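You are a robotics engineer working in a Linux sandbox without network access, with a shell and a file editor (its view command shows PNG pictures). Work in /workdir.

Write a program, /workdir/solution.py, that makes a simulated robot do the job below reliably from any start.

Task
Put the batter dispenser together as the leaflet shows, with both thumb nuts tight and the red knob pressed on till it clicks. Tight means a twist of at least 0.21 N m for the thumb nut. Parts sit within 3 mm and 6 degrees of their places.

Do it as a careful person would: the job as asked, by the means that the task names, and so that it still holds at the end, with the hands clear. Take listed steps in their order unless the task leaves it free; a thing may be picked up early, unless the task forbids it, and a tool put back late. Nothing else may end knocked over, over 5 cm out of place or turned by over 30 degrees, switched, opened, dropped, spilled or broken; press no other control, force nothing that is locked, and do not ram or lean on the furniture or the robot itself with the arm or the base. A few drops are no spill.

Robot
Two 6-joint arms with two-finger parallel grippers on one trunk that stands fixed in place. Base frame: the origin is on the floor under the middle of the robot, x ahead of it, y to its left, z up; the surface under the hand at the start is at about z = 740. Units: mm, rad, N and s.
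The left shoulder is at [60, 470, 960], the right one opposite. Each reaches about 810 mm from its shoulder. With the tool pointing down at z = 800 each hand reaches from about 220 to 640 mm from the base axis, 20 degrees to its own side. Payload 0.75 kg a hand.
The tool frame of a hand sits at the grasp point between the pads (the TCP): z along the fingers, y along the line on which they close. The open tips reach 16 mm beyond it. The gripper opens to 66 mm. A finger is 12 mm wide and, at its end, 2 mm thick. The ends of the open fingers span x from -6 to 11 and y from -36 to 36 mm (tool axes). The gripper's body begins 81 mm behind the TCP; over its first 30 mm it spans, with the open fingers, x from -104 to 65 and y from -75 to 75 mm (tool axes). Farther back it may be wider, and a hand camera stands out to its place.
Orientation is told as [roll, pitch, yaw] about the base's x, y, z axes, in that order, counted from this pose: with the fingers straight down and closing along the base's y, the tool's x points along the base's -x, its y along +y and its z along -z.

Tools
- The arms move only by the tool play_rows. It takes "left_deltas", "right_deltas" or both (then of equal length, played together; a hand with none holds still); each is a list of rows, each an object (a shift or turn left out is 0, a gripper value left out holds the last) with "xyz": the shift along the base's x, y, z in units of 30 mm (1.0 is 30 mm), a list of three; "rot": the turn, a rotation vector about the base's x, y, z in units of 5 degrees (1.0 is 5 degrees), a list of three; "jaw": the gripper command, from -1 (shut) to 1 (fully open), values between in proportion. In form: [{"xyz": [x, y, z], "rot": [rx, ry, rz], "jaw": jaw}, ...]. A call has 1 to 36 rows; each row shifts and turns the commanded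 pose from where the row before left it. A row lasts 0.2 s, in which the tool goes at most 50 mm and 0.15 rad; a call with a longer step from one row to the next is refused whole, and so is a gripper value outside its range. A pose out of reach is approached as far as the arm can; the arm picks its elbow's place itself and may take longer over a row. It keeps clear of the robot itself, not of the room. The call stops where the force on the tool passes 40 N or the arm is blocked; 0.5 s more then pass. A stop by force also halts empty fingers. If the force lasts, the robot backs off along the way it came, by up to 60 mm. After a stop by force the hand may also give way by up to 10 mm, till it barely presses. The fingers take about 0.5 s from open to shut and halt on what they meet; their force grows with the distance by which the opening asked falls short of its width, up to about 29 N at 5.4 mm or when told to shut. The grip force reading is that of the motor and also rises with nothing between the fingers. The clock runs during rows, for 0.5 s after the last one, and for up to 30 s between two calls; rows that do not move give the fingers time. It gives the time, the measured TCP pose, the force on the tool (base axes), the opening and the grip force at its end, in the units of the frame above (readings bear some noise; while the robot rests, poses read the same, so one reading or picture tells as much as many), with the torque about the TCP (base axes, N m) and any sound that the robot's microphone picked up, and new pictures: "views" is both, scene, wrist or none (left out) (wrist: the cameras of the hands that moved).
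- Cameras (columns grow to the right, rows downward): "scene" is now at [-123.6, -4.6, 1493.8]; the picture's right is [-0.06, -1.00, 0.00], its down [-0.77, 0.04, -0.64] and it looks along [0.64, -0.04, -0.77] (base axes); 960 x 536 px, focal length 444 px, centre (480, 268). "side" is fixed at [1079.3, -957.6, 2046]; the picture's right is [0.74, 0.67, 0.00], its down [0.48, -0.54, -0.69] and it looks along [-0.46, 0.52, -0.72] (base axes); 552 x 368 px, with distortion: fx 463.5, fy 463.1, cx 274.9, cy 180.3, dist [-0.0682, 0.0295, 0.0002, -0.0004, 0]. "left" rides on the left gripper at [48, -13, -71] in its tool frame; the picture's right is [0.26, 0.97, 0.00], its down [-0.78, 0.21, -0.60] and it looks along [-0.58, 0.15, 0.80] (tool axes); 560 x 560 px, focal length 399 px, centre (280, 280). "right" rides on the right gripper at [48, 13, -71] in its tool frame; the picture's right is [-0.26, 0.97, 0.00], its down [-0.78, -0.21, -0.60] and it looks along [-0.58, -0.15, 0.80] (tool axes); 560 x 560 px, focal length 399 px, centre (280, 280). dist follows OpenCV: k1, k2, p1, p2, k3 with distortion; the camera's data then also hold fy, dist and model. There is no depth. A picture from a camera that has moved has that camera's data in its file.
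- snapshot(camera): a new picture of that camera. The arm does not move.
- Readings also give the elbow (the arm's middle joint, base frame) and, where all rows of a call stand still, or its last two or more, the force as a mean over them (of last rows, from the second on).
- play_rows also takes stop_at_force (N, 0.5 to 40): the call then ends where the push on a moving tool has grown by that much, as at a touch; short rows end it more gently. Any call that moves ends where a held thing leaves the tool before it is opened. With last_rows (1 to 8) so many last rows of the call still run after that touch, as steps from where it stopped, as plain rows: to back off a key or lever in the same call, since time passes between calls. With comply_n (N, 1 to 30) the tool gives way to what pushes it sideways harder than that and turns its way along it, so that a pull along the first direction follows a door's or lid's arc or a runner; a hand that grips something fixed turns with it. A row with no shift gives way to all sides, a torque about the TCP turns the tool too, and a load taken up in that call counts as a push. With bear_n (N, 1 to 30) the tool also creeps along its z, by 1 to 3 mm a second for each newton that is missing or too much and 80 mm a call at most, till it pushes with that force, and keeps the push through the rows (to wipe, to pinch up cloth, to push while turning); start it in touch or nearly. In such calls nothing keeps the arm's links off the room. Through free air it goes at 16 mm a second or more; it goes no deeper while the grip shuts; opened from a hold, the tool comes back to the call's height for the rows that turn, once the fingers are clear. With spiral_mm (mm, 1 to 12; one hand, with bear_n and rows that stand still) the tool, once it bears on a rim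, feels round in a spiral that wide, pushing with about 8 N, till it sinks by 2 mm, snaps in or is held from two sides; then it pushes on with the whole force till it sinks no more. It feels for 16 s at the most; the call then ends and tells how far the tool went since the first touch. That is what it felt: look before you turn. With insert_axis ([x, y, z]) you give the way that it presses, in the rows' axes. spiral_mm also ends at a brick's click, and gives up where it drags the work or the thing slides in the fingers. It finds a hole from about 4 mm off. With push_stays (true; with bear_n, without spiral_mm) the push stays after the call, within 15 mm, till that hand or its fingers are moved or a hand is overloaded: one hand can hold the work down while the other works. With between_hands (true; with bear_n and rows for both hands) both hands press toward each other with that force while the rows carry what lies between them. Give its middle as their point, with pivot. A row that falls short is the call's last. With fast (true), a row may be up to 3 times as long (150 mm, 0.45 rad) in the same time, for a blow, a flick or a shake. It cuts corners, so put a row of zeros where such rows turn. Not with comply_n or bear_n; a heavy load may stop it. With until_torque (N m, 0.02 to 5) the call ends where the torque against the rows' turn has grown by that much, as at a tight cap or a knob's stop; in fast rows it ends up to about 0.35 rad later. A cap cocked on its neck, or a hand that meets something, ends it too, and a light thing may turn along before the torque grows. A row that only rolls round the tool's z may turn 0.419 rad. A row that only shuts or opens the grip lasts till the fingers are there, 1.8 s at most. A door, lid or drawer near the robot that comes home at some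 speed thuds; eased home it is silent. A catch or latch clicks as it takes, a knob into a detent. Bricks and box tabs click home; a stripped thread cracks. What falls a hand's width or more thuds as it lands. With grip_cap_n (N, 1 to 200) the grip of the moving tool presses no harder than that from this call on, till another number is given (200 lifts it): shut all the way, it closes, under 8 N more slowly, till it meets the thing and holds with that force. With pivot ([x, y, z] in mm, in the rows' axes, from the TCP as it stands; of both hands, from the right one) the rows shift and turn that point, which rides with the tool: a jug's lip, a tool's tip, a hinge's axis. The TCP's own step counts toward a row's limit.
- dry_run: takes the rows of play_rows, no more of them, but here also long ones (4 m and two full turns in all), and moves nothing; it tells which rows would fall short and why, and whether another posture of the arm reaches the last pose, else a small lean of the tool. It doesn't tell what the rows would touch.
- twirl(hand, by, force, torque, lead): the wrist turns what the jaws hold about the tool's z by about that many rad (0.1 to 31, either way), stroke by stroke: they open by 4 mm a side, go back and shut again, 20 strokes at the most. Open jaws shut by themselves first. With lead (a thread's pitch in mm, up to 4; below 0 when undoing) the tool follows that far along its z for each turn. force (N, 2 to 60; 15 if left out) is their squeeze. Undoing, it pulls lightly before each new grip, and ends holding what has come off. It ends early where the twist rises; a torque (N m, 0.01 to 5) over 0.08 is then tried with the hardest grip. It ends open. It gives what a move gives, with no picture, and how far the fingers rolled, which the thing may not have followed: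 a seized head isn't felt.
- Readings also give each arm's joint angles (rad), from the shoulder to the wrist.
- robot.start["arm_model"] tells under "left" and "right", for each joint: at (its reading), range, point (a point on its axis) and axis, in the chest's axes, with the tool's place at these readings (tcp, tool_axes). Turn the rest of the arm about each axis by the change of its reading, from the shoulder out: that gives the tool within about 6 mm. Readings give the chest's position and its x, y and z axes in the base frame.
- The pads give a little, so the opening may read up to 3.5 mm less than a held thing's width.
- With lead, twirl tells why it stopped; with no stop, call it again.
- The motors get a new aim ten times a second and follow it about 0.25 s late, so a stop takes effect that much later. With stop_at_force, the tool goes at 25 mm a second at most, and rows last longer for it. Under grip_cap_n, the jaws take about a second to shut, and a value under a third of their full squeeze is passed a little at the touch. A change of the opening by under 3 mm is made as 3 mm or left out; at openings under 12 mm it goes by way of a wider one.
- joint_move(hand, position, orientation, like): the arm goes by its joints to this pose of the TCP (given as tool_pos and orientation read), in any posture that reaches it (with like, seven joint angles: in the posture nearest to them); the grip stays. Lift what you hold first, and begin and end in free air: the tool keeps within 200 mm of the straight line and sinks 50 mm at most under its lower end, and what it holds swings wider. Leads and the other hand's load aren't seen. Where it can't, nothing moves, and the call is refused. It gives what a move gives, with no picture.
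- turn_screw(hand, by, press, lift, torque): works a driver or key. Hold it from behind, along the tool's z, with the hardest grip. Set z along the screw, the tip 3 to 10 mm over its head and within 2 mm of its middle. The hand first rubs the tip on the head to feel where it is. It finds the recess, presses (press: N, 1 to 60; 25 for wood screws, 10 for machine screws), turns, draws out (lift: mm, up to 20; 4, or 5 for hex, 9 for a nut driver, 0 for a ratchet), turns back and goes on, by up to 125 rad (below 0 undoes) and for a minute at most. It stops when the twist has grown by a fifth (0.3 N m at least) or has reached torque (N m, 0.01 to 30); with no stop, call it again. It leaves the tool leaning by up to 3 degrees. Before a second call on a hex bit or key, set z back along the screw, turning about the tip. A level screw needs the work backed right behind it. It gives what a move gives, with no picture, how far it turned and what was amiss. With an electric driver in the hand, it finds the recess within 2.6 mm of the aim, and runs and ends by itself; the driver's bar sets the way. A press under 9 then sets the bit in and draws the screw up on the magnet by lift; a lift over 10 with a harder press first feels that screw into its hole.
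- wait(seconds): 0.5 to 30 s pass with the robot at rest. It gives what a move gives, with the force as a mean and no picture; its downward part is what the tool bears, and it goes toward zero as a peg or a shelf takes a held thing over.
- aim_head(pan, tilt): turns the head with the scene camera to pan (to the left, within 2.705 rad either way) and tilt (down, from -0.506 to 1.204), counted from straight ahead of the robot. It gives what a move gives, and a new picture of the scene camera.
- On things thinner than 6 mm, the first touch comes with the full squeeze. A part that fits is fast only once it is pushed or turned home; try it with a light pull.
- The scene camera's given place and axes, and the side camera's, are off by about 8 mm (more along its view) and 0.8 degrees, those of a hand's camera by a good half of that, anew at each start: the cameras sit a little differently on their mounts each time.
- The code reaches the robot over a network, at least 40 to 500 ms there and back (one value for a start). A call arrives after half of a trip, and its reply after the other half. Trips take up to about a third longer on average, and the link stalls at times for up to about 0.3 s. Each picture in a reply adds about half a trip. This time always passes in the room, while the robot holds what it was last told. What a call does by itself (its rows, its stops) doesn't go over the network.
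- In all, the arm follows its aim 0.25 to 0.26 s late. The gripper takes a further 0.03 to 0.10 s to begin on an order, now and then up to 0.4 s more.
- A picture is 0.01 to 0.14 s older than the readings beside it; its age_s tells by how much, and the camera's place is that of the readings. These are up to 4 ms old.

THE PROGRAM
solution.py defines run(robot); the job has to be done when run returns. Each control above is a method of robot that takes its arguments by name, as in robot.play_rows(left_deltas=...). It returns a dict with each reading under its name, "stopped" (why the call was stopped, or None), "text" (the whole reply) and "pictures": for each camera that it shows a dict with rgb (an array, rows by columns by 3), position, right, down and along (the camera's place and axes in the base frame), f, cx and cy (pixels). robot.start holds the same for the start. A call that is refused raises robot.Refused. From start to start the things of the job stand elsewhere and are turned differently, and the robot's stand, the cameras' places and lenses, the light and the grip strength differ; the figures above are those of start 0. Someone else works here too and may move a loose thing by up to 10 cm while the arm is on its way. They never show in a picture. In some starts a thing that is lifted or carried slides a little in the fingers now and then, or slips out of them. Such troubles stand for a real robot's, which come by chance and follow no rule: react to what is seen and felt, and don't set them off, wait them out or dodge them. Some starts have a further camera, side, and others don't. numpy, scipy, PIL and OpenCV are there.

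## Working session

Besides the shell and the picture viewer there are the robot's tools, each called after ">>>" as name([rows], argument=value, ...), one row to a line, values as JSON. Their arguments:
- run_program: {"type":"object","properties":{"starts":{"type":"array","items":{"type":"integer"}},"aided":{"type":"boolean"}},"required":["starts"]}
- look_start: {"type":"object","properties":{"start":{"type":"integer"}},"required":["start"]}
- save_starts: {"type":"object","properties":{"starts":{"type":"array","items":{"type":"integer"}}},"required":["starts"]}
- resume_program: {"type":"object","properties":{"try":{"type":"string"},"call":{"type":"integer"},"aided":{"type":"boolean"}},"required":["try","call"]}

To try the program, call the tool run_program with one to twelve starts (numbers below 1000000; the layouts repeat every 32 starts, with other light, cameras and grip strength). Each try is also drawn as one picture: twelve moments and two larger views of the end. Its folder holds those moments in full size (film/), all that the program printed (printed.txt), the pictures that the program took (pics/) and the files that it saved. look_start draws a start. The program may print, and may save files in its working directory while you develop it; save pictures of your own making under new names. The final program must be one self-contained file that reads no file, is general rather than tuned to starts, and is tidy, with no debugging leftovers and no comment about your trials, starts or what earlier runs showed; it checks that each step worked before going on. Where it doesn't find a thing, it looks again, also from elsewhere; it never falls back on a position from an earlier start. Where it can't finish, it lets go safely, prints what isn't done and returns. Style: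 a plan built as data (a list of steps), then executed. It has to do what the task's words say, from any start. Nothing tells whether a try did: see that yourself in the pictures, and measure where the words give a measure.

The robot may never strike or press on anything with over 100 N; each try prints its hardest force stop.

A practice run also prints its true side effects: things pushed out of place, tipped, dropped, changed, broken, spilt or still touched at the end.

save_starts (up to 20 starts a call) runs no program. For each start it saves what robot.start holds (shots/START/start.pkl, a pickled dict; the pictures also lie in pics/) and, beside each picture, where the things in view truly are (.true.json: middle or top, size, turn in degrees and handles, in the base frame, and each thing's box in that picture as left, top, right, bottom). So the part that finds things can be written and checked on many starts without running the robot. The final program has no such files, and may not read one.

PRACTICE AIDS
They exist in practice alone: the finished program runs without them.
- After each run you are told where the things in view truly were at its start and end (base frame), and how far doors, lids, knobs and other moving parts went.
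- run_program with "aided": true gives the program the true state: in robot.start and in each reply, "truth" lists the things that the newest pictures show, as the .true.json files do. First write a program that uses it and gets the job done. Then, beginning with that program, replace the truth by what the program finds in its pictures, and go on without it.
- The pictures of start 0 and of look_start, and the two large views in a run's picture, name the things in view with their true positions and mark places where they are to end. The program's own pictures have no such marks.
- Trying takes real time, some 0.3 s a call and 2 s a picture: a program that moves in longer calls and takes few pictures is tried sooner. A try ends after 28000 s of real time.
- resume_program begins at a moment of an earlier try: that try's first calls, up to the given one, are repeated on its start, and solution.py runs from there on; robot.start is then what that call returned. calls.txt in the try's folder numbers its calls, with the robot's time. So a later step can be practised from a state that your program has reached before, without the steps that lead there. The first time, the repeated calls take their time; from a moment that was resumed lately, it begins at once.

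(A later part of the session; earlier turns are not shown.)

>>> run_program(starts=[1], aided=true)

```text
start 1: the program ran to its end; ended at 358 s after 199 calls; force stops 0; side effects: batter post1 is still touched; picture: runs/028_start1/film.png
truly, at the start (base frame, mm): dispenser base middle [423.0, -20.0, 759.0], turned -88.0 degrees; drip catcher middle [309.0, 282.0, 758.0], turned 113.0 degrees; square post middle [530.0, -195.0, 829.0], turned -90.0 degrees; square post middle [530.0, -270.0, 829.0], turned -90.0 degrees; batter funnel middle [505.0, 185.0, 800.0], turned -90.0 degrees; valve rod middle [435.0, -270.0, 815.0], turned -90.0 degrees; coil spring middle [456.0, -226.0, 763.0], turned -14.0 degrees; portion ring middle [540.0, -151.0, 757.0], turned -80.0 degrees; bridge bar middle [311.0, -28.0, 754.0], turned -92.0 degrees; thumb nut middle [255.0, -57.0, 748.0], turned -75.0 degrees; thumb nut middle [335.0, 147.0, 756.0], turned 78.0 degrees; lift knob middle [254.0, -176.0, 751.0], turned 4.0 degrees
truly, at the end (base frame, mm): dispenser base middle [423.0, -20.0, 759.0], turned -87.0 degrees; drip catcher middle [424.0, -21.0, 767.0], turned -28.0 degrees; square post middle [420.0, 58.0, 836.0], turned 3.0 degrees; square post middle [465.0, -102.0, 842.0], turned -86.0 degrees; batter funnel middle [505.0, 185.0, 800.0], turned -90.0 degrees; valve rod middle [435.0, -270.0, 815.0], turned -90.0 degrees; coil spring middle [456.0, -226.0, 763.0], turned -14.0 degrees; portion ring middle [540.0, -151.0, 757.0], turned -80.0 degrees; bridge bar middle [311.0, -28.0, 754.0], turned -92.0 degrees; thumb nut middle [255.0, -57.0, 748.0], turned -75.0 degrees; thumb nut middle [335.0, 147.0, 756.0], turned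 78.0 degrees; lift knob middle [254.0, -176.0, 751.0], turned 4.0 degrees; batter dispenser leaflet middle [691.0, -25.0, 873.0], turned -90.0 degrees; number ball middle [315.0, 365.0, 762.0], turned -90.0 degrees

[181] refit post 1.0 [-0.15  0.02 -0.16  1.45  4.74 -0.06] [0.47 0.22 0.57 0.21 0.33 0.8 ] 0.4 348
[181] refit post 4 [-1.96  0.36 -0.26  7.54 -6.59  0.04] [0.59 0.25 0.89 0.2  0.56 1.39] 0.65 260
[181]   lined base [-0.05 -0.24  0.19  0.   -0.03 -0.07] [0.31 0.2  0.51 0.14 0.14 0.23]
[181]   lined post [ 0.21 -0.02 -0.04  0.05  0.24  0.  ] [0.58 0.19 0.67 0.22 0.53 0.78]
[184] refit base 1 [-0.23  0.38 -0.09  0.01 -0.01 -0.01] [0.21 0.16 0.21 0.13 0.14 0.22] 0.76 297
[184] refit post 1.0 [-0.37  0.04  0.03  1.7   3.36  0.09] [0.63 0.22 0.71 0.22 0.6  0.82] 0.45 297
[184] refit post 4 [-0.89  0.32  0.    4.99 -2.23  0.27] [0.85 0.43 1.47 0.54 0.88 1.39] 0.63 269
[184]   lined base [-0.01 -0.09 -0.    0.01 -0.02 -0.03] [0.24 0.22 0.49 0.14 0.14 0.21]
[184]   lined post [ 0.06  0.   -0.03  0.07  0.04 -0.04] [0.71 0.25 0.75 0.3  0.61 0.76]
[188] refit base 1 [ 0.15  0.26 -0.18  0.01 -0.02  0.02] [0.19 0.16 0.21 0.14 0.14 0.21] 0.79 281
[188] refit post 1.0 [-0.62  0.11  0.1   0.67  0.3   0.09] [0.5  0.2  0.71 0.26 0.5  0.75] 0.47 293
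[188] refit post 4 [ 0.09  0.44  0.83  3.49 -6.73  1.87] [0.44 0.42 1.32 0.37 0.43 1.02] 0.65 246
[188]   lined base [ 0.   -0.15  0.1  -0.   -0.01 -0.01] [0.24 0.23 0.51 0.14 0.14 0.21]
[188]   lined post [ 0.04 -0.01 -0.03  0.03  0.04  0.06] [0.52 0.24 0.67 0.31 0.54 0.7 ]
[193] hover [ 1.48  2.64  7.36  0.52 -0.31 -0.1 ]
[194] peck [ -3.68 -10.68 -24.11  -1.79   1.07   0.52] [-8.1 -5.1 -1.2]
[195] peck [ -1.26  -9.   -25.53  -1.36   0.5    0.33] [ 9.3  6.  -0.7]
[198] refit base 1 [-0.47  0.3   0.3   0.01 -0.03  0.03] [0.19 0.18 0.2  0.14 0.14 0.24] 0.74 215
[198] refit post 1.7 [ 1.   -0.12 -0.13  0.24  2.11  0.22] [0.79 0.44 1.42 0.81 1.39 1.36] 0.12 153
[198] refit post 4 [ 7.73 -1.55 -0.43 -2.   -8.88 -3.2 ] [0.56 0.44 0.5  0.62 0.94 1.73] 0.25 193
[198]   lined base [-0.04  0.1  -0.05  0.01 -0.02 -0.02] [0.22 0.3  0.49 0.14 0.14 0.21]
[198]   lined post [ 0.02  0.01  0.03 -0.02  0.2   0.01] [0.65 0.27 0.85 0.56 1.   0.83]
[198] seated [ -2.68  -9.68 -19.34  -1.24   0.69   0.72]
[199] TROUBLE the post did not reach its seat
Traceback (most recent call last):
  File "solution.py", line 1498, in run
    try: experiment(LOG)
         ~~~~~~~~~~^^^^^
  File "solution.py", line 1557, in experiment
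    try: th=c.mount(seat); break
            ~~~~~~~^^^^^^
  File "solution.py", line 1406, in mount
    raise Trouble(f"the {thing.name} did not reach its seat")
<run_path>.Trouble: the post did not reach its seat

calls 199 cpu 26
```

```bash
cd /workdir; ls; ls src dev tmp runs | head -150; wc -l src/*.py dev/tail.py dev/o.py dev/e27.py
```

```text
dev
last.sh
mk.sh
pics
runs
shots
solution.py
src
start0
tmp
dev:
arm0.py
arm1.py
basic.py
e1.py
e10.py
e11.py
e12.py
e13.py
e2.py
e20.py
e21.py
e22.py
e23.py
e24.py
e25.py
e26.py
e27.py
e3.py
e4.py
e5.py
e6.py
e7.py
e8.py
e9.py
geo.py
kin.py
o.py
off.py
tail.py
vis.py
x0.py

runs:
003_start1
004_start1
005_start1
006_start1
006_start22
007_start1
008_start1
009_start1
010_start1
011_start1
012_start1
013_start1
014_start1
015_start1
016_start1
017_start1
018_start1
019_start1
020_start1
021_start1
022_start1
023_start1
024_start1
025_start1
026_start1
027_start1
028_start1

src:
10_base.py
20_shape.py
25_parts.py
30_view.py
32_fit.py
35_calib.py
40_arm.py
50_room.py
55_kinds.py
60_cell.py
65_eyes.py
70_skills.py
80_build.py

tmp:
T.pkl
a.py
a1.py
a2.py
arm_model.pkl
c1.py
c2.py
c3.py
c4.py
cal1.pkl
cal_006_start1.pkl
cal_006_start22.pkl
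cams.py
cams5.pkl
cams5b.pkl
d0.py
f1.py
f2.py
f3.py
f4.py
f5.py
fing.py
fingers.pkl
g1.py
g2.py
g3.py
j1.py
j2.py
j3.py
j4.py
k1.py
k2.py
k3.py
k4.py
k5.py
lg.py
m.png
m1.png
mont.py
o1.txt
ov.py
p1.py
s1.py
sfm1.py
show.py
tab.py
tab2.py
tab3.py
tab4.py
v1.py
v2.py
  162 src/10_base.py
  139 src/20_shape.py
   59 src/25_parts.py
  114 src/30_view.py
  150 src/32_fit.py
   56 src/35_calib.py
  168 src/40_arm.py
   90 src/50_room.py
   77 src/55_kinds.py
  122 src/60_cell.py
   32 src/65_eyes.py
  138 src/70_skills.py
  169 src/80_build.py
   68 dev/tail.py
   42 dev/o.py
   28 dev/e27.py
 1614 total
```

```bash
cd /workdir; cat src/10_base.py src/20_shape.py src/25_parts.py
```

```text
"""Puts the batter dispenser together with two soft, uncalibrated arms.

The program first calibrates both arms from their hand cameras' pictures. It
then finds every part by fitting a model of its edges to those pictures, and
works through PLAN. Lengths are mm; a pose is a 4 x 4 matrix.
"""
from copy import copy
from functools import cached_property
from itertools import product
from typing import NamedTuple

import cv2
import numpy as np
from scipy import ndimage
from scipy.spatial import cKDTree
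from scipy.spatial.transform import Rotation

HANDS = ("left", "right")
TABLE = 740.0
DOWN = np.diag([-1.0, 1.0, -1.0])
UP = np.array([0.0, 0.0, 1.0])
norm = np.linalg.norm


class Trouble(Exception):
    """A step did not go as it should."""


# ---------------------------------------------------------------- geometry

def frame(p=(0, 0, 0), R=None):
    """Pose(s) from position(s) and rotation(s)."""
    p = np.asarray(p, float)
    R = np.eye(3) if R is None else R
    T = np.zeros(np.broadcast_shapes(p.shape[:-1], R.shape[:-2]) + (4, 4))
    T[..., :3, :3], T[..., :3, 3], T[..., 3, 3] = R, p, 1
    return T


def inverse(T):
    R = np.swapaxes(T[..., :3, :3], -1, -2)
    return frame(-(R @ T[..., :3, 3:])[..., 0], R)


def carry(T, points):
    """The points, given in the frame(s) T, in T's parent frame."""
    points = np.asarray(points, float)
    if points.ndim == 1:
        return T[..., :3, :3] @ points + T[..., :3, 3]
    return points @ np.swapaxes(T[..., :3, :3], -1, -2) + T[..., None, :3, 3]


def about(axis, angle):
    """Rotation(s) by angle (rad) about the axis 0, 1 or 2."""
    c, s = np.cos(angle), np.sin(angle)
    R = np.zeros(np.shape(angle) + (3, 3))
    i, j = (axis + 1) % 3, (axis + 2) % 3
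    R[..., axis, axis] = 1
    R[..., i, i], R[..., i, j], R[..., j, i], R[..., j, j] = c, -s, s, c
    return R


def spin(degrees):
    return about(2, np.radians(degrees))


def turn(degrees):
    """Rotation from a rotation vector in degrees."""
    return cv2.Rodrigues(np.radians(np.asarray(degrees, float)))[0]


def turn_of(R):
    return np.degrees(Rotation.from_matrix(R).as_rotvec())


def unit(v):
    return v / (norm(v, axis=-1, keepdims=True) + 1e-12)


def nudge(T, x):
    """T shifted by x[:3] and turned by x[3:] about its own origin, in the parent's axes."""
    return frame(T[:3, 3] + x[:3], turn(x[3:]) @ T[:3, :3])


def gap(A, B):
    """The nudge that takes B to A."""
    return np.r_[A[:3, 3] - B[:3, 3], turn_of(A[:3, :3] @ B[:3, :3].T)]


def raised(T, dz):
    return frame([0, 0, dz]) @ T


def pointing(heading, lean=0.0):
    """Tool axes with the fingers down, their tips leaning by `lean` toward `heading`."""
    return spin(heading) @ about(1, -np.radians(lean)) @ DOWN


def tilt_of(T):
    return np.degrees(np.arccos(np.clip(T[2, 2], -1, 1)))


def yaw_of(T):
    return np.degrees(np.arctan2(T[1, 0], T[0, 0]))


def grid(*axes):
    """Every combination of the given values, one to a row."""
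    return np.stack(np.meshgrid(*axes, indexing="ij"), -1).reshape(-1, len(axes)).astype(float)


def read_pose(reply, hand):
    R = Rotation.from_euler("xyz", reply[hand + "_orientation"]).as_matrix()
    return frame(reply[hand + "_tool_pos"], R @ DOWN)


class Links:
    """An arm's kinematics as the motors read them, with the elbow up."""

    LOW = np.array([-2.0, -1.2, 0.5, -1.7, 0.3, -2.8])
    HIGH = np.array([2.0, 1.17, 2.7, 1.7, 2.1, 2.8])

    def __init__(self, start, hand):
        model = start["arm_model"][hand]
        shoulder, elbow, wrist = np.array(model["point"])[[1, 3, 5]]
        self.shoulder = shoulder + start["chest position"]
        self.upper, self.fore = norm(elbow - shoulder), norm(wrist - elbow)
        self.hand = norm(model["tcp"] - wrist)
        out = unit((wrist - shoulder)[:2]) @ (elbow - shoulder)[:2]
        self.bend = np.arctan2(out, (elbow - shoulder)[2]) - model["at"][1]

    def chain(self, q):
        """Tool pose, elbow, wrist and the forearm's axes."""
        plane = about(2, q[..., 0])
        elbow = self.shoulder + self.upper * (plane @ about(1, q[..., 1] + self.bend))[..., 2]
        fore = plane @ about(1, q[..., 1] + q[..., 2])
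        wrist = elbow + self.fore * fore[..., 2]
        R = fore @ about(2, q[..., 3]) @ about(1, q[..., 4]) @ about(2, q[..., 5])
        return frame(wrist + self.hand * R[..., 2], R), elbow, wrist, fore

    def pose(self, q):
        return self.chain(np.asarray(q, float))[0]

    def joints(self, T):
        """Joint angles for the pose(s); NaN where out of reach."""
        w = T[..., :3, 3] - self.hand * T[..., :3, 2] - self.shoulder
        out, high = np.hypot(w[..., 0], w[..., 1]), w[..., 2]
        a, b = self.upper, self.fore
        with np.errstate(invalid="ignore"):
            fold = np.arccos((out ** 2 + high ** 2 - a * a - b * b) / (2 * a * b))
        q1 = np.arctan2(w[..., 1], w[..., 0])
        q2 = np.arctan2(out, high) - np.arctan2(b * np.sin(fold), a + b * np.cos(fold)) - self.bend
        q3 = fold + self.bend
        M = np.swapaxes(about(2, q1) @ about(1, q2 + q3), -1, -2) @ T[..., :3, :3]
        return np.stack([q1, q2, q3, np.arctan2(M[..., 1, 2], M[..., 0, 2]),
                         np.arccos(np.clip(M[..., 2, 2], -1, 1)),
                         np.arctan2(M[..., 2, 1], -M[..., 2, 0])], -1)

    def room(self, q):
        """How far (rad) the joints are inside their limits; negative where they are not."""
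        return np.nan_to_num(np.minimum(q - self.LOW, self.HIGH - q).min(-1), nan=-1)

# ---------------------------------------------------------------- shapes

class Shape:
    """A rigid thing made of boxes and turned profiles, with its foot at z = 0."""

    def __init__(self, colour=None):
        self.colour = colour
        self.lines, self.circles, self.cones, self.boxes = [], [], [], []
        self.skin = np.zeros((0, 3))

    def loop(self, x, y, z, half_x, half_y):
        """Draws a level rectangle."""
        corners = [(x + a * half_x, y + b * half_y, z) for a, b in [(-1, -1), (1, -1), (1, 1), (-1, 1)]]
        self.lines += list(zip(corners, corners[1:] + corners[:1]))
        return self

    def circle(self, x, y, z, radius):
        """Draws a level circle."""
        self.circles.append((x, y, z, radius, 0, 1, 0, -1))
        return self

    def box(self, x, y, z0, z1, half_x, half_y, foot=True):
        self.loop(x, y, z1, half_x, half_y)
        if foot:
            self.loop(x, y, z0, half_x, half_y)
            self.lines += [(corner, corner[:2] + (z1,)) for corner, _ in self.lines[-4:]]
        low, high = np.array([x - half_x, y - half_y, z0]), np.array([x + half_x, y + half_y, z1])
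        self.boxes.append((low, high))
        points = grid(*[np.linspace(a, b, int((b - a) / 4) + 2) for a, b in zip(low, high)])
        self.skin = np.vstack([self.skin, points[((points == low) | (points == high)).any(1)]])
        return self

    def lathe(self, profile, x=0, y=0, hidden=()):
        """Adds a turned profile of (radius, height) points; the `hidden` ones show no crease."""
        profile = np.array(profile, float)
        normals = unit(np.diff(profile, axis=0))[:, ::-1] * [1, -1]
        for i, (radius, z) in enumerate(profile):
            before, after = normals[max(i - 1, 0)], normals[min(i, len(normals) - 1)]
            if radius == 0 or i in hidden:
                continue
            if 0 < i < len(normals) and before @ after > 0.85:
                self.circles.append((x, y, z, radius, *before, *after))
            else:
                self.circle(x, y, z, radius)
        for a, b in zip(profile, profile[1:]):
            self.cones.append((x, y, *a, *b))
            for radius, z in np.linspace(a, b, int(norm(b - a) / 4) + 2):
                angle = np.linspace(0, 2 * np.pi, int(radius * 1.5) + 4, endpoint=False)
                ring = np.c_[x + radius * np.cos(angle), y + radius * np.sin(angle), z + 0 * angle]
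                self.skin = np.vstack([self.skin, ring])
        return self

    def plus(self, other, offset):
        """A new shape: this one and the other, shifted by `offset`."""
        both, (dx, dy, dz) = Shape(self.colour), offset
        both.lines = self.lines + [np.add(line, offset) for line in other.lines]
        both.boxes = self.boxes + [np.add(box, offset) for box in other.boxes]
        both.circles = self.circles + [(x + dx, y + dy, z + dz, *rest) for x, y, z, *rest in other.circles]
        both.cones = self.cones + [np.add(cone, (dx, dy, 0, dz, 0, dz)) for cone in other.cones]
        both.skin = np.vstack([self.skin, other.skin + offset])
        return both

    @cached_property
    def middle(self):
        return (self.skin.min(0) + self.skin.max(0)) / 2

    @cached_property
    def radius(self):
        return norm(self.skin - self.middle, axis=1).max()

    @cached_property
    def radius_flat(self):
        return abs(self.skin[:, 1]).max()

    @cached_property
    def corners(self):
        """A thinned-out skin."""
        return self.skin[np.unique(np.round(self.skin / 9), axis=0, return_index=True)[1]]

    @cached_property
    def length(self):
        """About how long its edges are in all."""
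        return (sum(norm(np.subtract(a, b)) for a, b in self.lines) + sum(6.3 * c[3] for c in self.circles)
                + sum(2 * abs(c[5] - c[3]) for c in self.cones))

    def outline(self, eye, step):
        """Points on the edges that can be seen from `eye`, and the edges' directions there."""
        lines = list(self.lines)
        for x, y, r0, z0, r1, z1 in self.cones:
            if z0 != z1:
                reach = (r0 + (r1 - r0) * (eye[2] - z0) / (z1 - z0)) / (np.hypot(eye[0] - x, eye[1] - y) + 1e-6)
                for side in (-1, 1) if abs(reach) < 1 else ():
                    angle = np.arctan2(eye[1] - y, eye[0] - x) + side * np.arccos(reach)
                    c, s = np.cos(angle), np.sin(angle)
                    lines.append([(x + r0 * c, y + r0 * s, z0), (x + r1 * c, y + r1 * s, z1)])
        points, ways = [], []
        for a, b in np.array(lines, float).reshape(-1, 2, 3):
            n = max(1, round(norm(b - a) / step))
            points.append(a + (np.arange(n)[:, None] + 0.5) / n * (b - a))
            ways.append(np.tile(unit(b - a), (n, 1)))
        for x, y, z, radius, r0, z0, r1, z1 in self.circles:
            angle = np.linspace(0, 2 * np.pi, max(8, round(2 * np.pi * radius / step)), endpoint=False)
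            out = np.c_[np.cos(angle), np.sin(angle), 0 * angle]
            ring = (x, y, z) + radius * out
            across, above = ((eye - ring) * out).sum(1), eye[2] - z
            rim = (across * r0 + above * z0) * (across * r1 + above * z1) < 0
            points.append(ring[rim])
            ways.append(np.cross(UP, out[rim]))
        points, ways = np.vstack(points), np.vstack(ways)
        seen = ~self.hides(points, eye) & (norm(np.cross(ways, unit(eye - points)), axis=1) > 0.2)
        return points[seen], ways[seen]

    def hides(self, points, eye):
        """Which of the points this shape hides from `eye`."""
        far = norm(eye - points, axis=1)
        way = (eye - points) / far[:, None]
        hit = np.zeros(len(points), bool)
        with np.errstate(all="ignore"):
            for low, high in self.boxes:
                a, b = (low + 0.1 - points) / way, (high - 0.1 - points) / way
                enter, leave = np.minimum(a, b).max(1), np.maximum(a, b).min(1)
                hit |= (leave > enter) & (leave > 0) & (enter < far)
            for x, y, r0, z0, r1, z1 in self.cones:
                flat = points[:, :2] - (x, y)
                if z0 == z1:
                    t = (z0 - points[:, 2]) / way[:, 2]
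                    radius = norm(flat + t[:, None] * way[:, :2], axis=1)
                    hit |= (t > 0.5) & (t < far) & ((radius - r0) * (radius - r1) < 0)
                    continue
                slope = (r1 - r0) / (z1 - z0)
                radius = r0 + slope * (points[:, 2] - z0)
                a = (way[:, :2] ** 2).sum(1) - (slope * way[:, 2]) ** 2
                b = (flat * way[:, :2]).sum(1) - radius * slope * way[:, 2]
                root = np.sqrt(b * b - a * ((flat ** 2).sum(1) - radius ** 2))
                for t in ((root - b) / a, (-root - b) / a):
                    z = points[:, 2] + t * way[:, 2]
                    hit |= (t > 0.5) & (t < far) & ((z - z0) * (z - z1) < 0)
        return hit

# ---------------------------------------------------------------- the kit

SPAN = 78.0


def base_shape():
    shape = Shape("teal").box(0, 0, 0, 14, 94.4, 54.2, foot=False).lathe([(31, 14), (31, 18.2), (27.6, 18.2), (27.6, 14)], hidden=(0, 3))
    for x in (-SPAN, SPAN):
        shape.box(x, 0, 14, 37.8, 11, 11).loop(x, 0, 37.8, 6.25, 6.25)
    return shape


def funnel_shape():
    shape = Shape().lathe([(11.5, 0), (11.5, 10), (55.3, 67.8), (55.3, 105), (53, 105), (53, 68), (13.1, 13.7), (7.9, 13.7)])
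    for x in (-SPAN, SPAN):
        shape.box(x * 73.5 / SPAN, 0, 97, 105, 19.5, 12.75).circle(x, 0, 105, 3.85)
    return shape


def bar_shape():
    shape = Shape("teal").box(0, 0, 0, 8, 93, 13)
    for x, radius in [(-SPAN, 3.6), (0, 4.85), (SPAN, 3.6)]:
        shape.circle(x, 0, 8, radius)
    return shape


def workplace_shape():
    shape = Shape().box(424.7, -232.2, 740, 748, 149.3, 82.1, foot=False).box(424.7, 182, 740, 748, 149.3, 82, foot=False)
    for y in (-195, -270):
        shape.box(530, y, 748, 767.3, 11.3, 11.3)
    return shape.lathe([(15.8, 748), (15.8, 759.3)], 435, -270)


def ground(spots):
    """The height of the table, or of a board on it, at these places."""
    x, y = spots[..., 0], spots[..., 1]
    return TABLE + 8.0 * ((abs(x - 424.7) < 149.3) & ((abs(y + 232.2) < 82.1) | (abs(y - 182) < 82)))


def fixture_points():
    """The workplace, the leaflets behind it and the neighbouring kit, as points to keep clear of."""
    more = Shape().lathe([(27.3, 748), (27.3, 760.5), (12, 760.5)], 505, 185).lathe([(4, 748), (4, 760)], 435, -195)
    more.box(310, -65, 740, 750, 26, 5).box(310, 15, 740, 750, 26, 5).box(310, -25, 740, 746, 5, 40)
    more.box(425, 430, 740, 748, 150, 85).box(342, 420, 748, 770, 36, 64).lathe([(55, 748), (55, 823), (0, 823)], 510, 405)
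    leaflets = grid(np.arange(0, 272, 7), np.arange(-330, 900, 8))
    beyond = grid(np.arange(260, 600, 12), np.arange(540, 900, 12), [790])
    return np.vstack([WORKPLACE.skin, more.skin, beyond,
                      np.c_[587 + 0.58 * leaflets[:, 0], leaflets[:, 1], TABLE + leaflets[:, 0]]])


PLUG = [(0, 0), (4.8, 1.2), (8.6, 4.4), (10.5, 9), (10.7, 15), (9, 19.5), (4, 26.3)]
BASE, FUNNEL, BAR, WORKPLACE = base_shape(), funnel_shape(), bar_shape(), workplace_shape()
CUP = Shape().lathe([(0, 0.4), (26, 0.4), (26, 25.7), (23.1, 25.7), (23.1, 4.5), (0, 4.5)])
POST = Shape().box(0, 0, 0, 137, 5.95, 5.95).lathe([(2.9, 137), (2.9, 161.8), (2, 163), (0, 163)], hidden=(1,))
ROD = Shape().lathe(PLUG + [(4, 68.5), (13.7, 68.5), (13.7, 72.3), (4, 72.3), (4, 132.5), (2.5, 134), (0, 134)], hidden=(7,))
SPRING = Shape().lathe([(6.9, 0.5), (6.9, 29.5), (5.3, 29.5)])
RING = Shape("red").lathe([(8.3, 0.3), (13.3, 0.3), (13.3, 17.7), (8.3, 17.7), (8.3, 0.3)], hidden=(4,))
NUT = Shape("dark").lathe([(3.3, 0), (7, 0), (7, 5.8), (13.7, 5.8), (13.7, 17), (3.3, 17), (3.3, 0)], hidden=(6,))
KNOB = Shape("red").lathe([(4, 0.3), (14.8, 0.3), (14.8, 16.6), (14.2, 18.2), (12.4, 19.9), (8.7, 21.9), (4, 22.8), (0, 23)])
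```

```bash
cd /workdir; cat src/30_view.py src/32_fit.py src/35_calib.py
```

```text
# ---------------------------------------------------------------- pictures

FINGER = np.array([(-1, 0.3, 16), (8.5, 0.3, 16), (-1, 2, 16), (8.5, 2, 16),
                   (-15, 3, -55), (31, 3, -55), (-12, 25, -55), (27, 25, -55)])


def finger_mask(project, opening, size):
    """The pixels that the hand leaves free; `project` takes points in the tool's frame."""
    hand = np.zeros(size, np.uint8)
    for side in (-1, 1):
        corners = (FINGER + [0, opening / 2, 0]) * [1, side, 1]
        cv2.fillConvexPoly(hand, cv2.convexHull(project(corners).astype(np.int32)), 1)
    hand[int(420 + 2 * opening):] = 1
    return cv2.dilate(hand, np.ones((13, 13), np.uint8)) == 0


class View:
    """A hand camera's picture, with the joint angles of both arms when it was taken."""

    def __init__(self, reply, arm):
        picture = reply["pictures"][arm.name]
        self.arm, self.rgb, self.f = arm, picture["rgb"], picture["f"]
        self.centre = np.array([picture["cx"], picture["cy"]]) - 0.5
        axes = np.c_[picture["right"], picture["down"], picture["along"]]
        self.joints = {a: a.links.joints(read_pose(reply, a.name)) for a in (arm, arm.other)}
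        self.openings = {a: reply[a.name + "_gripper_width"] for a in (arm, arm.other)}
        self.mount = inverse(read_pose(reply, arm.name)) @ frame(picture["position"], Rotation.from_matrix(axes).as_matrix())
        self.spots = self.distances = None
        self.locate()

    def locate(self):
        """Works out the camera's pose and what the arms hide, by their present calibration."""
        other = self.arm.other
        self.tools = {arm: arm.place(q) for arm, q in self.joints.items()}
        self.other_arm = arm_balls(other, self.joints[other], self.openings[other])
        self.move(np.zeros(6))
        self.free = finger_mask(lambda points: self.project(carry(self.tools[self.arm], points)),
                                self.openings[self.arm], self.rgb.shape[:2])

    def move(self, shift):
        self.shift, self.camera = shift, nudge(self.arm.camera(self.joints[self.arm], self.mount), shift)
        self.eye = self.camera[:3, 3]

    def anchor(self, arm):
        """The frame in which a thing's pose is told: the room's, or that of the tool that holds it."""
        return np.eye(4) if arm is None else self.tools[arm]

    @cached_property
    def soft(self):
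        return cv2.GaussianBlur(self.rgb.astype(np.float32), (0, 0), 0.7)

    def slope(self, points, normals):
        """How far each point's image moves along its normal for each mm that the point moves."""
        Q = (points - self.eye) @ self.camera[:3, :3]
        return self.f / Q[:, 2:] * np.c_[normals, -(normals * Q[:, :2]).sum(1) / Q[:, 2]] @ self.camera[:3, :3].T

    def project(self, points):
        Q = (points - self.eye) @ self.camera[:3, :3]
        return self.f * Q[..., :2] / np.maximum(Q[..., 2:], 1e-3) + self.centre

    def rays(self, pixels):
        flat = (np.asarray(pixels, float) - self.centre) / self.f
        return unit(np.concatenate([flat, np.ones_like(flat[..., :1])], -1)) @ self.camera[:3, :3].T

    def shows(self, pixels, margin=3):
        size = np.array(self.free.shape[::-1])
        inside = ((pixels > margin) & (pixels < size - 1 - margin)).all(-1)
        at = np.where(inside[..., None], pixels, 0).astype(int)
        return inside & self.free[at[..., 1], at[..., 0]]

    def features(self):
        """Pixels and descriptions of the picture's distinct spots."""
        if self.spots is None:
            mask = ndimage.binary_erosion(self.free, iterations=8).astype(np.uint8)
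            sift = cv2.SIFT_create(900, contrastThreshold=0.012)
            keys, marks = sift.detectAndCompute(cv2.cvtColor(self.rgb, cv2.COLOR_RGB2GRAY), mask)
            marks = np.sqrt(marks / marks.sum(1, keepdims=True)) if keys else None
            self.spots = np.array([key.pt for key in keys]).reshape(-1, 2) - 0.25, marks
        return self.spots

    def edge_distance(self, pixels, normals):
        """How far (pixels) it is to the nearest edge that runs the same way."""
        if self.distances is None:
            tone = np.log(cv2.GaussianBlur(self.soft, (0, 0), 0.9) + 25)
            dx, dy = (cv2.Sobel(tone, cv2.CV_32F, *order) / 8 for order in [(1, 0), (0, 1)])
            channel = (dx * dx + dy * dy).argmax(2)[..., None]
            dx, dy = (np.take_along_axis(d, channel, 2)[..., 0] for d in (dx, dy))
            least = max(0.009, 2.5 * np.median(np.hypot(dx, dy)[self.free]))
            edges = cv2.Canny((1e4 * dx).astype(np.int16), (1e4 * dy).astype(np.int16),
                              1e4 * least, 1.6e4 * least, L2gradient=True) > 0
            way = np.arctan2(dy, dx) * 8 / np.pi
            self.distances = np.zeros((8,) + edges.shape, np.uint8)
            for k in range(8):
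                like = edges & self.free & (abs((way - k + 4) % 8 - 4) < 1)
                far = cv2.distanceTransform((~like).astype(np.uint8), cv2.DIST_L2, 3)
                self.distances[k] = np.minimum(4 * far, 255)
        x, y = (np.clip(pixels[..., i] + 0.5, 0, self.free.shape[1 - i] - 1).astype(int) for i in (0, 1))
        k = np.round(np.arctan2(normals[..., 1], normals[..., 0]) * 8 / np.pi).astype(int) % 8
        return self.distances[k, y, x] / np.float32(4)

    def edges_across(self, pixels, normals, reach):
        """Offsets and strengths (0 to 1) of the edges met within `reach` along each normal."""
        steps = np.arange(-reach - 1.5, reach + 1.51, 0.5)
        line = pixels[:, None] + steps[:, None] * normals[:, None]
        along = (normals[:, ::-1] * [-1, 1])[:, None]
        tones = sum(cv2.remap(self.soft, (line + a * along).astype(np.float32), None, cv2.INTER_CUBIC,
                              borderMode=cv2.BORDER_REPLICATE) for a in (-1.5, 0, 1.5)) / 3
        slope = np.sqrt(((tones[:, 2:] - tones[:, :-2]) ** 2).mean(2))
        left, middle, right = slope[:, :-2], slope[:, 1:-1], slope[:, 2:]
        contrast = middle / (tones[:, 2:-2].mean(2) + 25)
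        peak = (middle > left) & (middle >= right) & (contrast > 0.012)
        offset = steps[2:-2] + 0.25 * (left - right) / np.minimum(left - 2 * middle + right, -1e-9)
        return np.where(peak, offset, 0), np.where(peak, contrast / (contrast + 0.05), 0)


# ---------------------------------------------------------------- fitting shapes to pictures

VIEW_SPREAD = np.array([1.2, 1.2, 1.2, 0.25, 0.25, 0.25])


class Guess:
    """A shape's pose, in the room or in the hand of `arm`, to be bettered from pictures.

    It is held toward its first value by `spread`: mm along, and degrees about,
    the room's or the hand's axes, turning about the shape's point `pivot`.
    """

    def __init__(self, shape, pose, spread, pivot=None, arm=None):
        self.shape, self.pose, self.first, self.arm = shape, pose, pose, arm
        self.spread = self.doubt = np.array(spread, float)
        self.pivot = frame(shape.middle if pivot is None else pivot)
        self.score = self.seen = 0

    def nudged(self, pose, x):
        """The pose after the nudge(s) x."""
        centred = pose @ self.pivot
        turned = Rotation.from_rotvec(np.radians(x[..., 3:])).as_matrix() @ centred[:3, :3]
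        return frame(centred[:3, 3] + x[..., :3], turned) @ inverse(self.pivot)

    @property
    def moved(self):
        return gap(self.pose @ self.pivot, self.first @ self.pivot)


class Sight:
    """The part of a guess's outline that one view would show, in about `count` points at most.

    `others` are the (shape, pose) of things in the room that may stand in the way.
    """

    def __init__(self, view, guess, count, others=()):
        self.view, self.anchor = view, view.anchor(guess.arm)
        world = self.anchor @ guess.pose
        points, ways = guess.shape.outline(carry(inverse(world), view.eye), guess.shape.length / count)
        there = carry(world, points)
        seen = view.shows(view.project(there)) & (norm(there - view.eye, axis=1) > 20)
        seen[seen] = ~hidden(there[seen], view.eye, others, view.other_arm)
        self.points, self.ways = points[seen], ways[seen]

    def pixels(self, poses):
        """Where the outline falls in the picture, and its normals there."""
        world = self.anchor @ poses
        at = self.view.project(carry(world, self.points))
        along = unit(self.view.project(carry(world, self.points + 0.1 * self.ways)) - at)
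        return at, along[..., ::-1] * [-1, 1]

    def matches(self, poses, slack):
        """For each pose, how many outline points have a like edge within `slack` pixels."""
        return np.exp(-0.5 * (self.view.edge_distance(*self.pixels(poses)) / slack) ** 2).sum(-1)


def passes(points, eyes, centres, radii):
    """Which of the lines from the points to their eyes pass through any of the balls."""
    way, to = (eyes - points)[:, None], centres - points[:, None]
    share = np.clip((to * way).sum(2) / (way * way).sum(2), 0, 1)
    return (norm(to - share[..., None] * way, axis=2) < radii).any(1)


def hidden(points, eye, shapes, balls):
    """Which points are hidden from the eye(s) by the placed shapes or by the balls."""
    eyes = np.broadcast_to(eye, points.shape)
    hit = passes(points, eyes, *balls)
    for shape, pose in shapes:
        near = passes(points, eyes, carry(pose, shape.middle), shape.radius) & ~hit
        if near.any():
            hit[near] = shape.hides(carry(inverse(pose), points[near]), carry(inverse(pose), eyes[near]))
    return hit


def others_than(guess, guesses, view, others):
    return list(others) + [(g.shape, view.anchor(g.arm) @ g.pose) for g in guesses if g is not guess]


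def polish(guesses, views, others=(), focus=None, reaches=(6, 4, 3, 2, 2)):
    """Draws the guesses' outlines onto the nearby edges, to a fraction of a pixel.

    With `focus`, the edges near these points count most, and every view but the
    first may shift a little, so that the guesses come out right against each other.
    """
    loose = [] if focus is None else views[1:]
    spread = np.concatenate([guess.spread for guess in guesses] + [VIEW_SPREAD] * len(loose))
    for reach in reaches:
        rows, offsets, strengths, weights = [], [], [], []
        for (i, guess), view in product(enumerate(guesses), views):
            sight = Sight(view, guess, 400 if focus is None else 1000, others_than(guess, guesses, view, others))
            if len(sight.points) == 0:
                continue
            at, normals = sight.pixels(guess.pose)
            world = sight.anchor @ guess.pose
            there, axes = carry(world, sight.points), sight.anchor[:3, :3]
            slope, J = view.slope(there, normals), np.zeros((len(at), len(spread)))
            lever = np.radians(there - (world @ guess.pivot)[:3, 3])
            J[:, 6 * i:6 * i + 6] = np.c_[slope @ axes, np.cross(lever, slope) @ axes]
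            if view in loose:
                k = 6 * (len(guesses) + loose.index(view))
                J[:, k:k + 6] = -np.c_[slope, np.cross(np.radians(there - view.eye), slope)]
            offset, strength = view.edges_across(at, normals, reach)
            apart = 0 * at[:, 0] if focus is None else norm(there[:, None] - focus, axis=2).min(1)
            rows.append(J)
            offsets.append(offset)
            strengths.append(strength)
            weights.append(0.15 / (1 + (apart / 50) ** 2))
        if not rows:
            return
        J, offset, strength, x = np.vstack(rows), np.vstack(offsets), np.vstack(strengths), 0 * spread
        strayed = np.concatenate([guess.moved for guess in guesses] + [view.shift for view in loose])
        for scale in np.geomspace(0.5 * reach, max(0.2 * reach, 0.6), 6):
            share = strength * np.exp(-0.5 * ((offset - (J @ x)[:, None]) / scale) ** 2)
            total = share.sum(1) + 1e-9
            weight = np.concatenate(weights) * total / (total + 0.25) * np.minimum(1, 1.5 * share.max(1))
            weight /= max(scale, 1) ** 2
            H = J.T @ (weight[:, None] * J) + np.diag(spread ** -2)
            x = np.linalg.solve(H, J.T @ (weight * (share * offset).sum(1) / total) - strayed / spread ** 2)
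        x, doubts = x.reshape(-1, 6), np.sqrt(np.diag(np.linalg.inv(H))).reshape(-1, 6)
        for guess, step, doubt in zip(guesses, x, doubts):
            guess.pose, guess.doubt = guess.nudged(guess.pose, step), doubt
        for view, step in zip(loose, x[len(guesses):]):
            view.move(view.shift + step)


def judge(guess, views, others=()):
    """Scores a guess by the share of its visible outline that the pictures bear out."""
    sights = [Sight(view, guess, 400, others) for view in views]
    guess.seen = sum(len(sight.points) for sight in sights)
    guess.score = sum(sight.matches(guess.pose, 1.5) for sight in sights) / (guess.seen + 10)
    return guess.score


def fit(guess, views, others=()):
    """Finds the pose that fits the pictures best: by a narrowing random search, then polished."""
    rng, best, plain = np.random.default_rng(0), np.zeros((1, 6)), copy(guess)
    for width, slack in [(1, 6), (0.5, 4), (0.3, 3), (0.15, 2), (0.08, 1.5)]:
        sights = [Sight(view, guess, 90, others) for view in views]
        x = np.vstack([best, best[rng.integers(len(best), size=700)] + width * guess.spread * rng.normal(size=(700, 6))])
        poses = guess.nudged(guess.first, x)
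        score = sum(s.matches(poses, slack) for s in sights) / (sum(len(s.points) for s in sights) + 1)
        order = np.argsort(0.004 * ((x / guess.spread) ** 2).sum(1) - score)
        best, guess.pose = x[order[:10]], poses[order[0]]
    for start in (guess, plain):
        polish([start], views, others)
        judge(start, views, others)
    if plain.score >= guess.score:
        vars(guess).update(vars(plain))
    return guess
# ---------------------------------------------------------------- calibration

def shared_spots(a, b):
    """Rays, each in its camera's axes, to up to 60 spots that two views share."""
    (u, marks_a), (v, marks_b) = a.features(), b.features()
    if min(len(u), len(v)) < 12:
        return np.zeros((0, 6))
    distance = np.sqrt(np.maximum(2 - 2 * marks_a @ marks_b.T, 0))
    best, second = np.partition(distance, 1)[:, :2].T
    match = distance.argmin(1)
    keep = (best < 0.8 * second) & (distance.argmin(0)[match] == np.arange(len(u)))
    u, v, base = u[keep], v[match[keep]], a.eye - b.eye
    keep = abs(np.cross(a.rays(u), b.rays(v)) @ base) < 0.2 * norm(base) + 15
    u, v = u[keep], v[keep]
    if len(u) < 12 or norm(base) < 30:
        return np.zeros((0, 6))
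    good = cv2.findEssentialMat((u - a.centre) / a.f, (v - b.centre) / b.f, np.eye(3), cv2.RANSAC, 0.999, 1 / a.f)[1]
    if good is None or good.sum() < max(12, 0.35 * len(u)):
        return np.zeros((0, 6))
    rays = np.c_[a.rays(u) @ a.camera[:3, :3], b.rays(v) @ b.camera[:3, :3]][good[:, 0] > 0]
    return rays[np.random.default_rng(0).permutation(len(rays))[:60]]


def calibrate(views, arms):
    """Finds the arms' errors (see Arm.error) under which the two rays to each spot meet.

    Gives how uncertain each error remains, as a share of its spread beforehand.
    """
    found = [(i, j, shared_spots(views[i], views[j])) for i in range(len(views)) for j in range(i)]
    one, two = np.repeat([pair[:2] for pair in found], [len(pair[2]) for pair in found], 0).T
    rays = np.vstack([pair[2] for pair in found])
    spread = np.tile(Arm.ERROR_SPREAD, len(arms))

    def misses(x):
        for arm, error in zip(arms, x.reshape(len(arms), -1)):
            arm.error = error.copy()
        poses = np.array([view.arm.camera(view.joints[view.arm], view.mount) for view in views])
        a = (poses[one, :3, :3] @ rays[:, :3, None])[..., 0]
        b = (poses[two, :3, :3] @ rays[:, 3:, None])[..., 0]
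        base = poses[one, :3, 3] - poses[two, :3, 3]
        across_a, across_b = np.cross(base, a), np.cross(base, b)
        return views[0].f * (across_a * b).sum(1) / np.hypot(norm(across_a, axis=1), norm(across_b, axis=1))

    x = np.concatenate([arm.error for arm in arms])
    for scale in (20, 12, 8, 5, 3, 2, 1.5, 1, 0.7, 0.7, 0.7):
        miss = misses(x)
        J = np.stack([(misses(x + 1e-3 * step) - miss) / 1e-3 for step in np.eye(len(x))], 1)
        weight = 0.1 / max(1, scale) ** 2 / (1 + (miss / scale) ** 2)
        H = J.T @ (weight[:, None] * J) + np.diag(spread ** -2)
        x = x - np.linalg.solve(H, J.T @ (weight * miss) + x / spread ** 2)
    calibrate.debug = np.median(abs(misses(x))), len(rays)
    misses(x)
    for view in views:
        view.locate()
    return np.sqrt(np.diag(np.linalg.inv(H))) / spread
```

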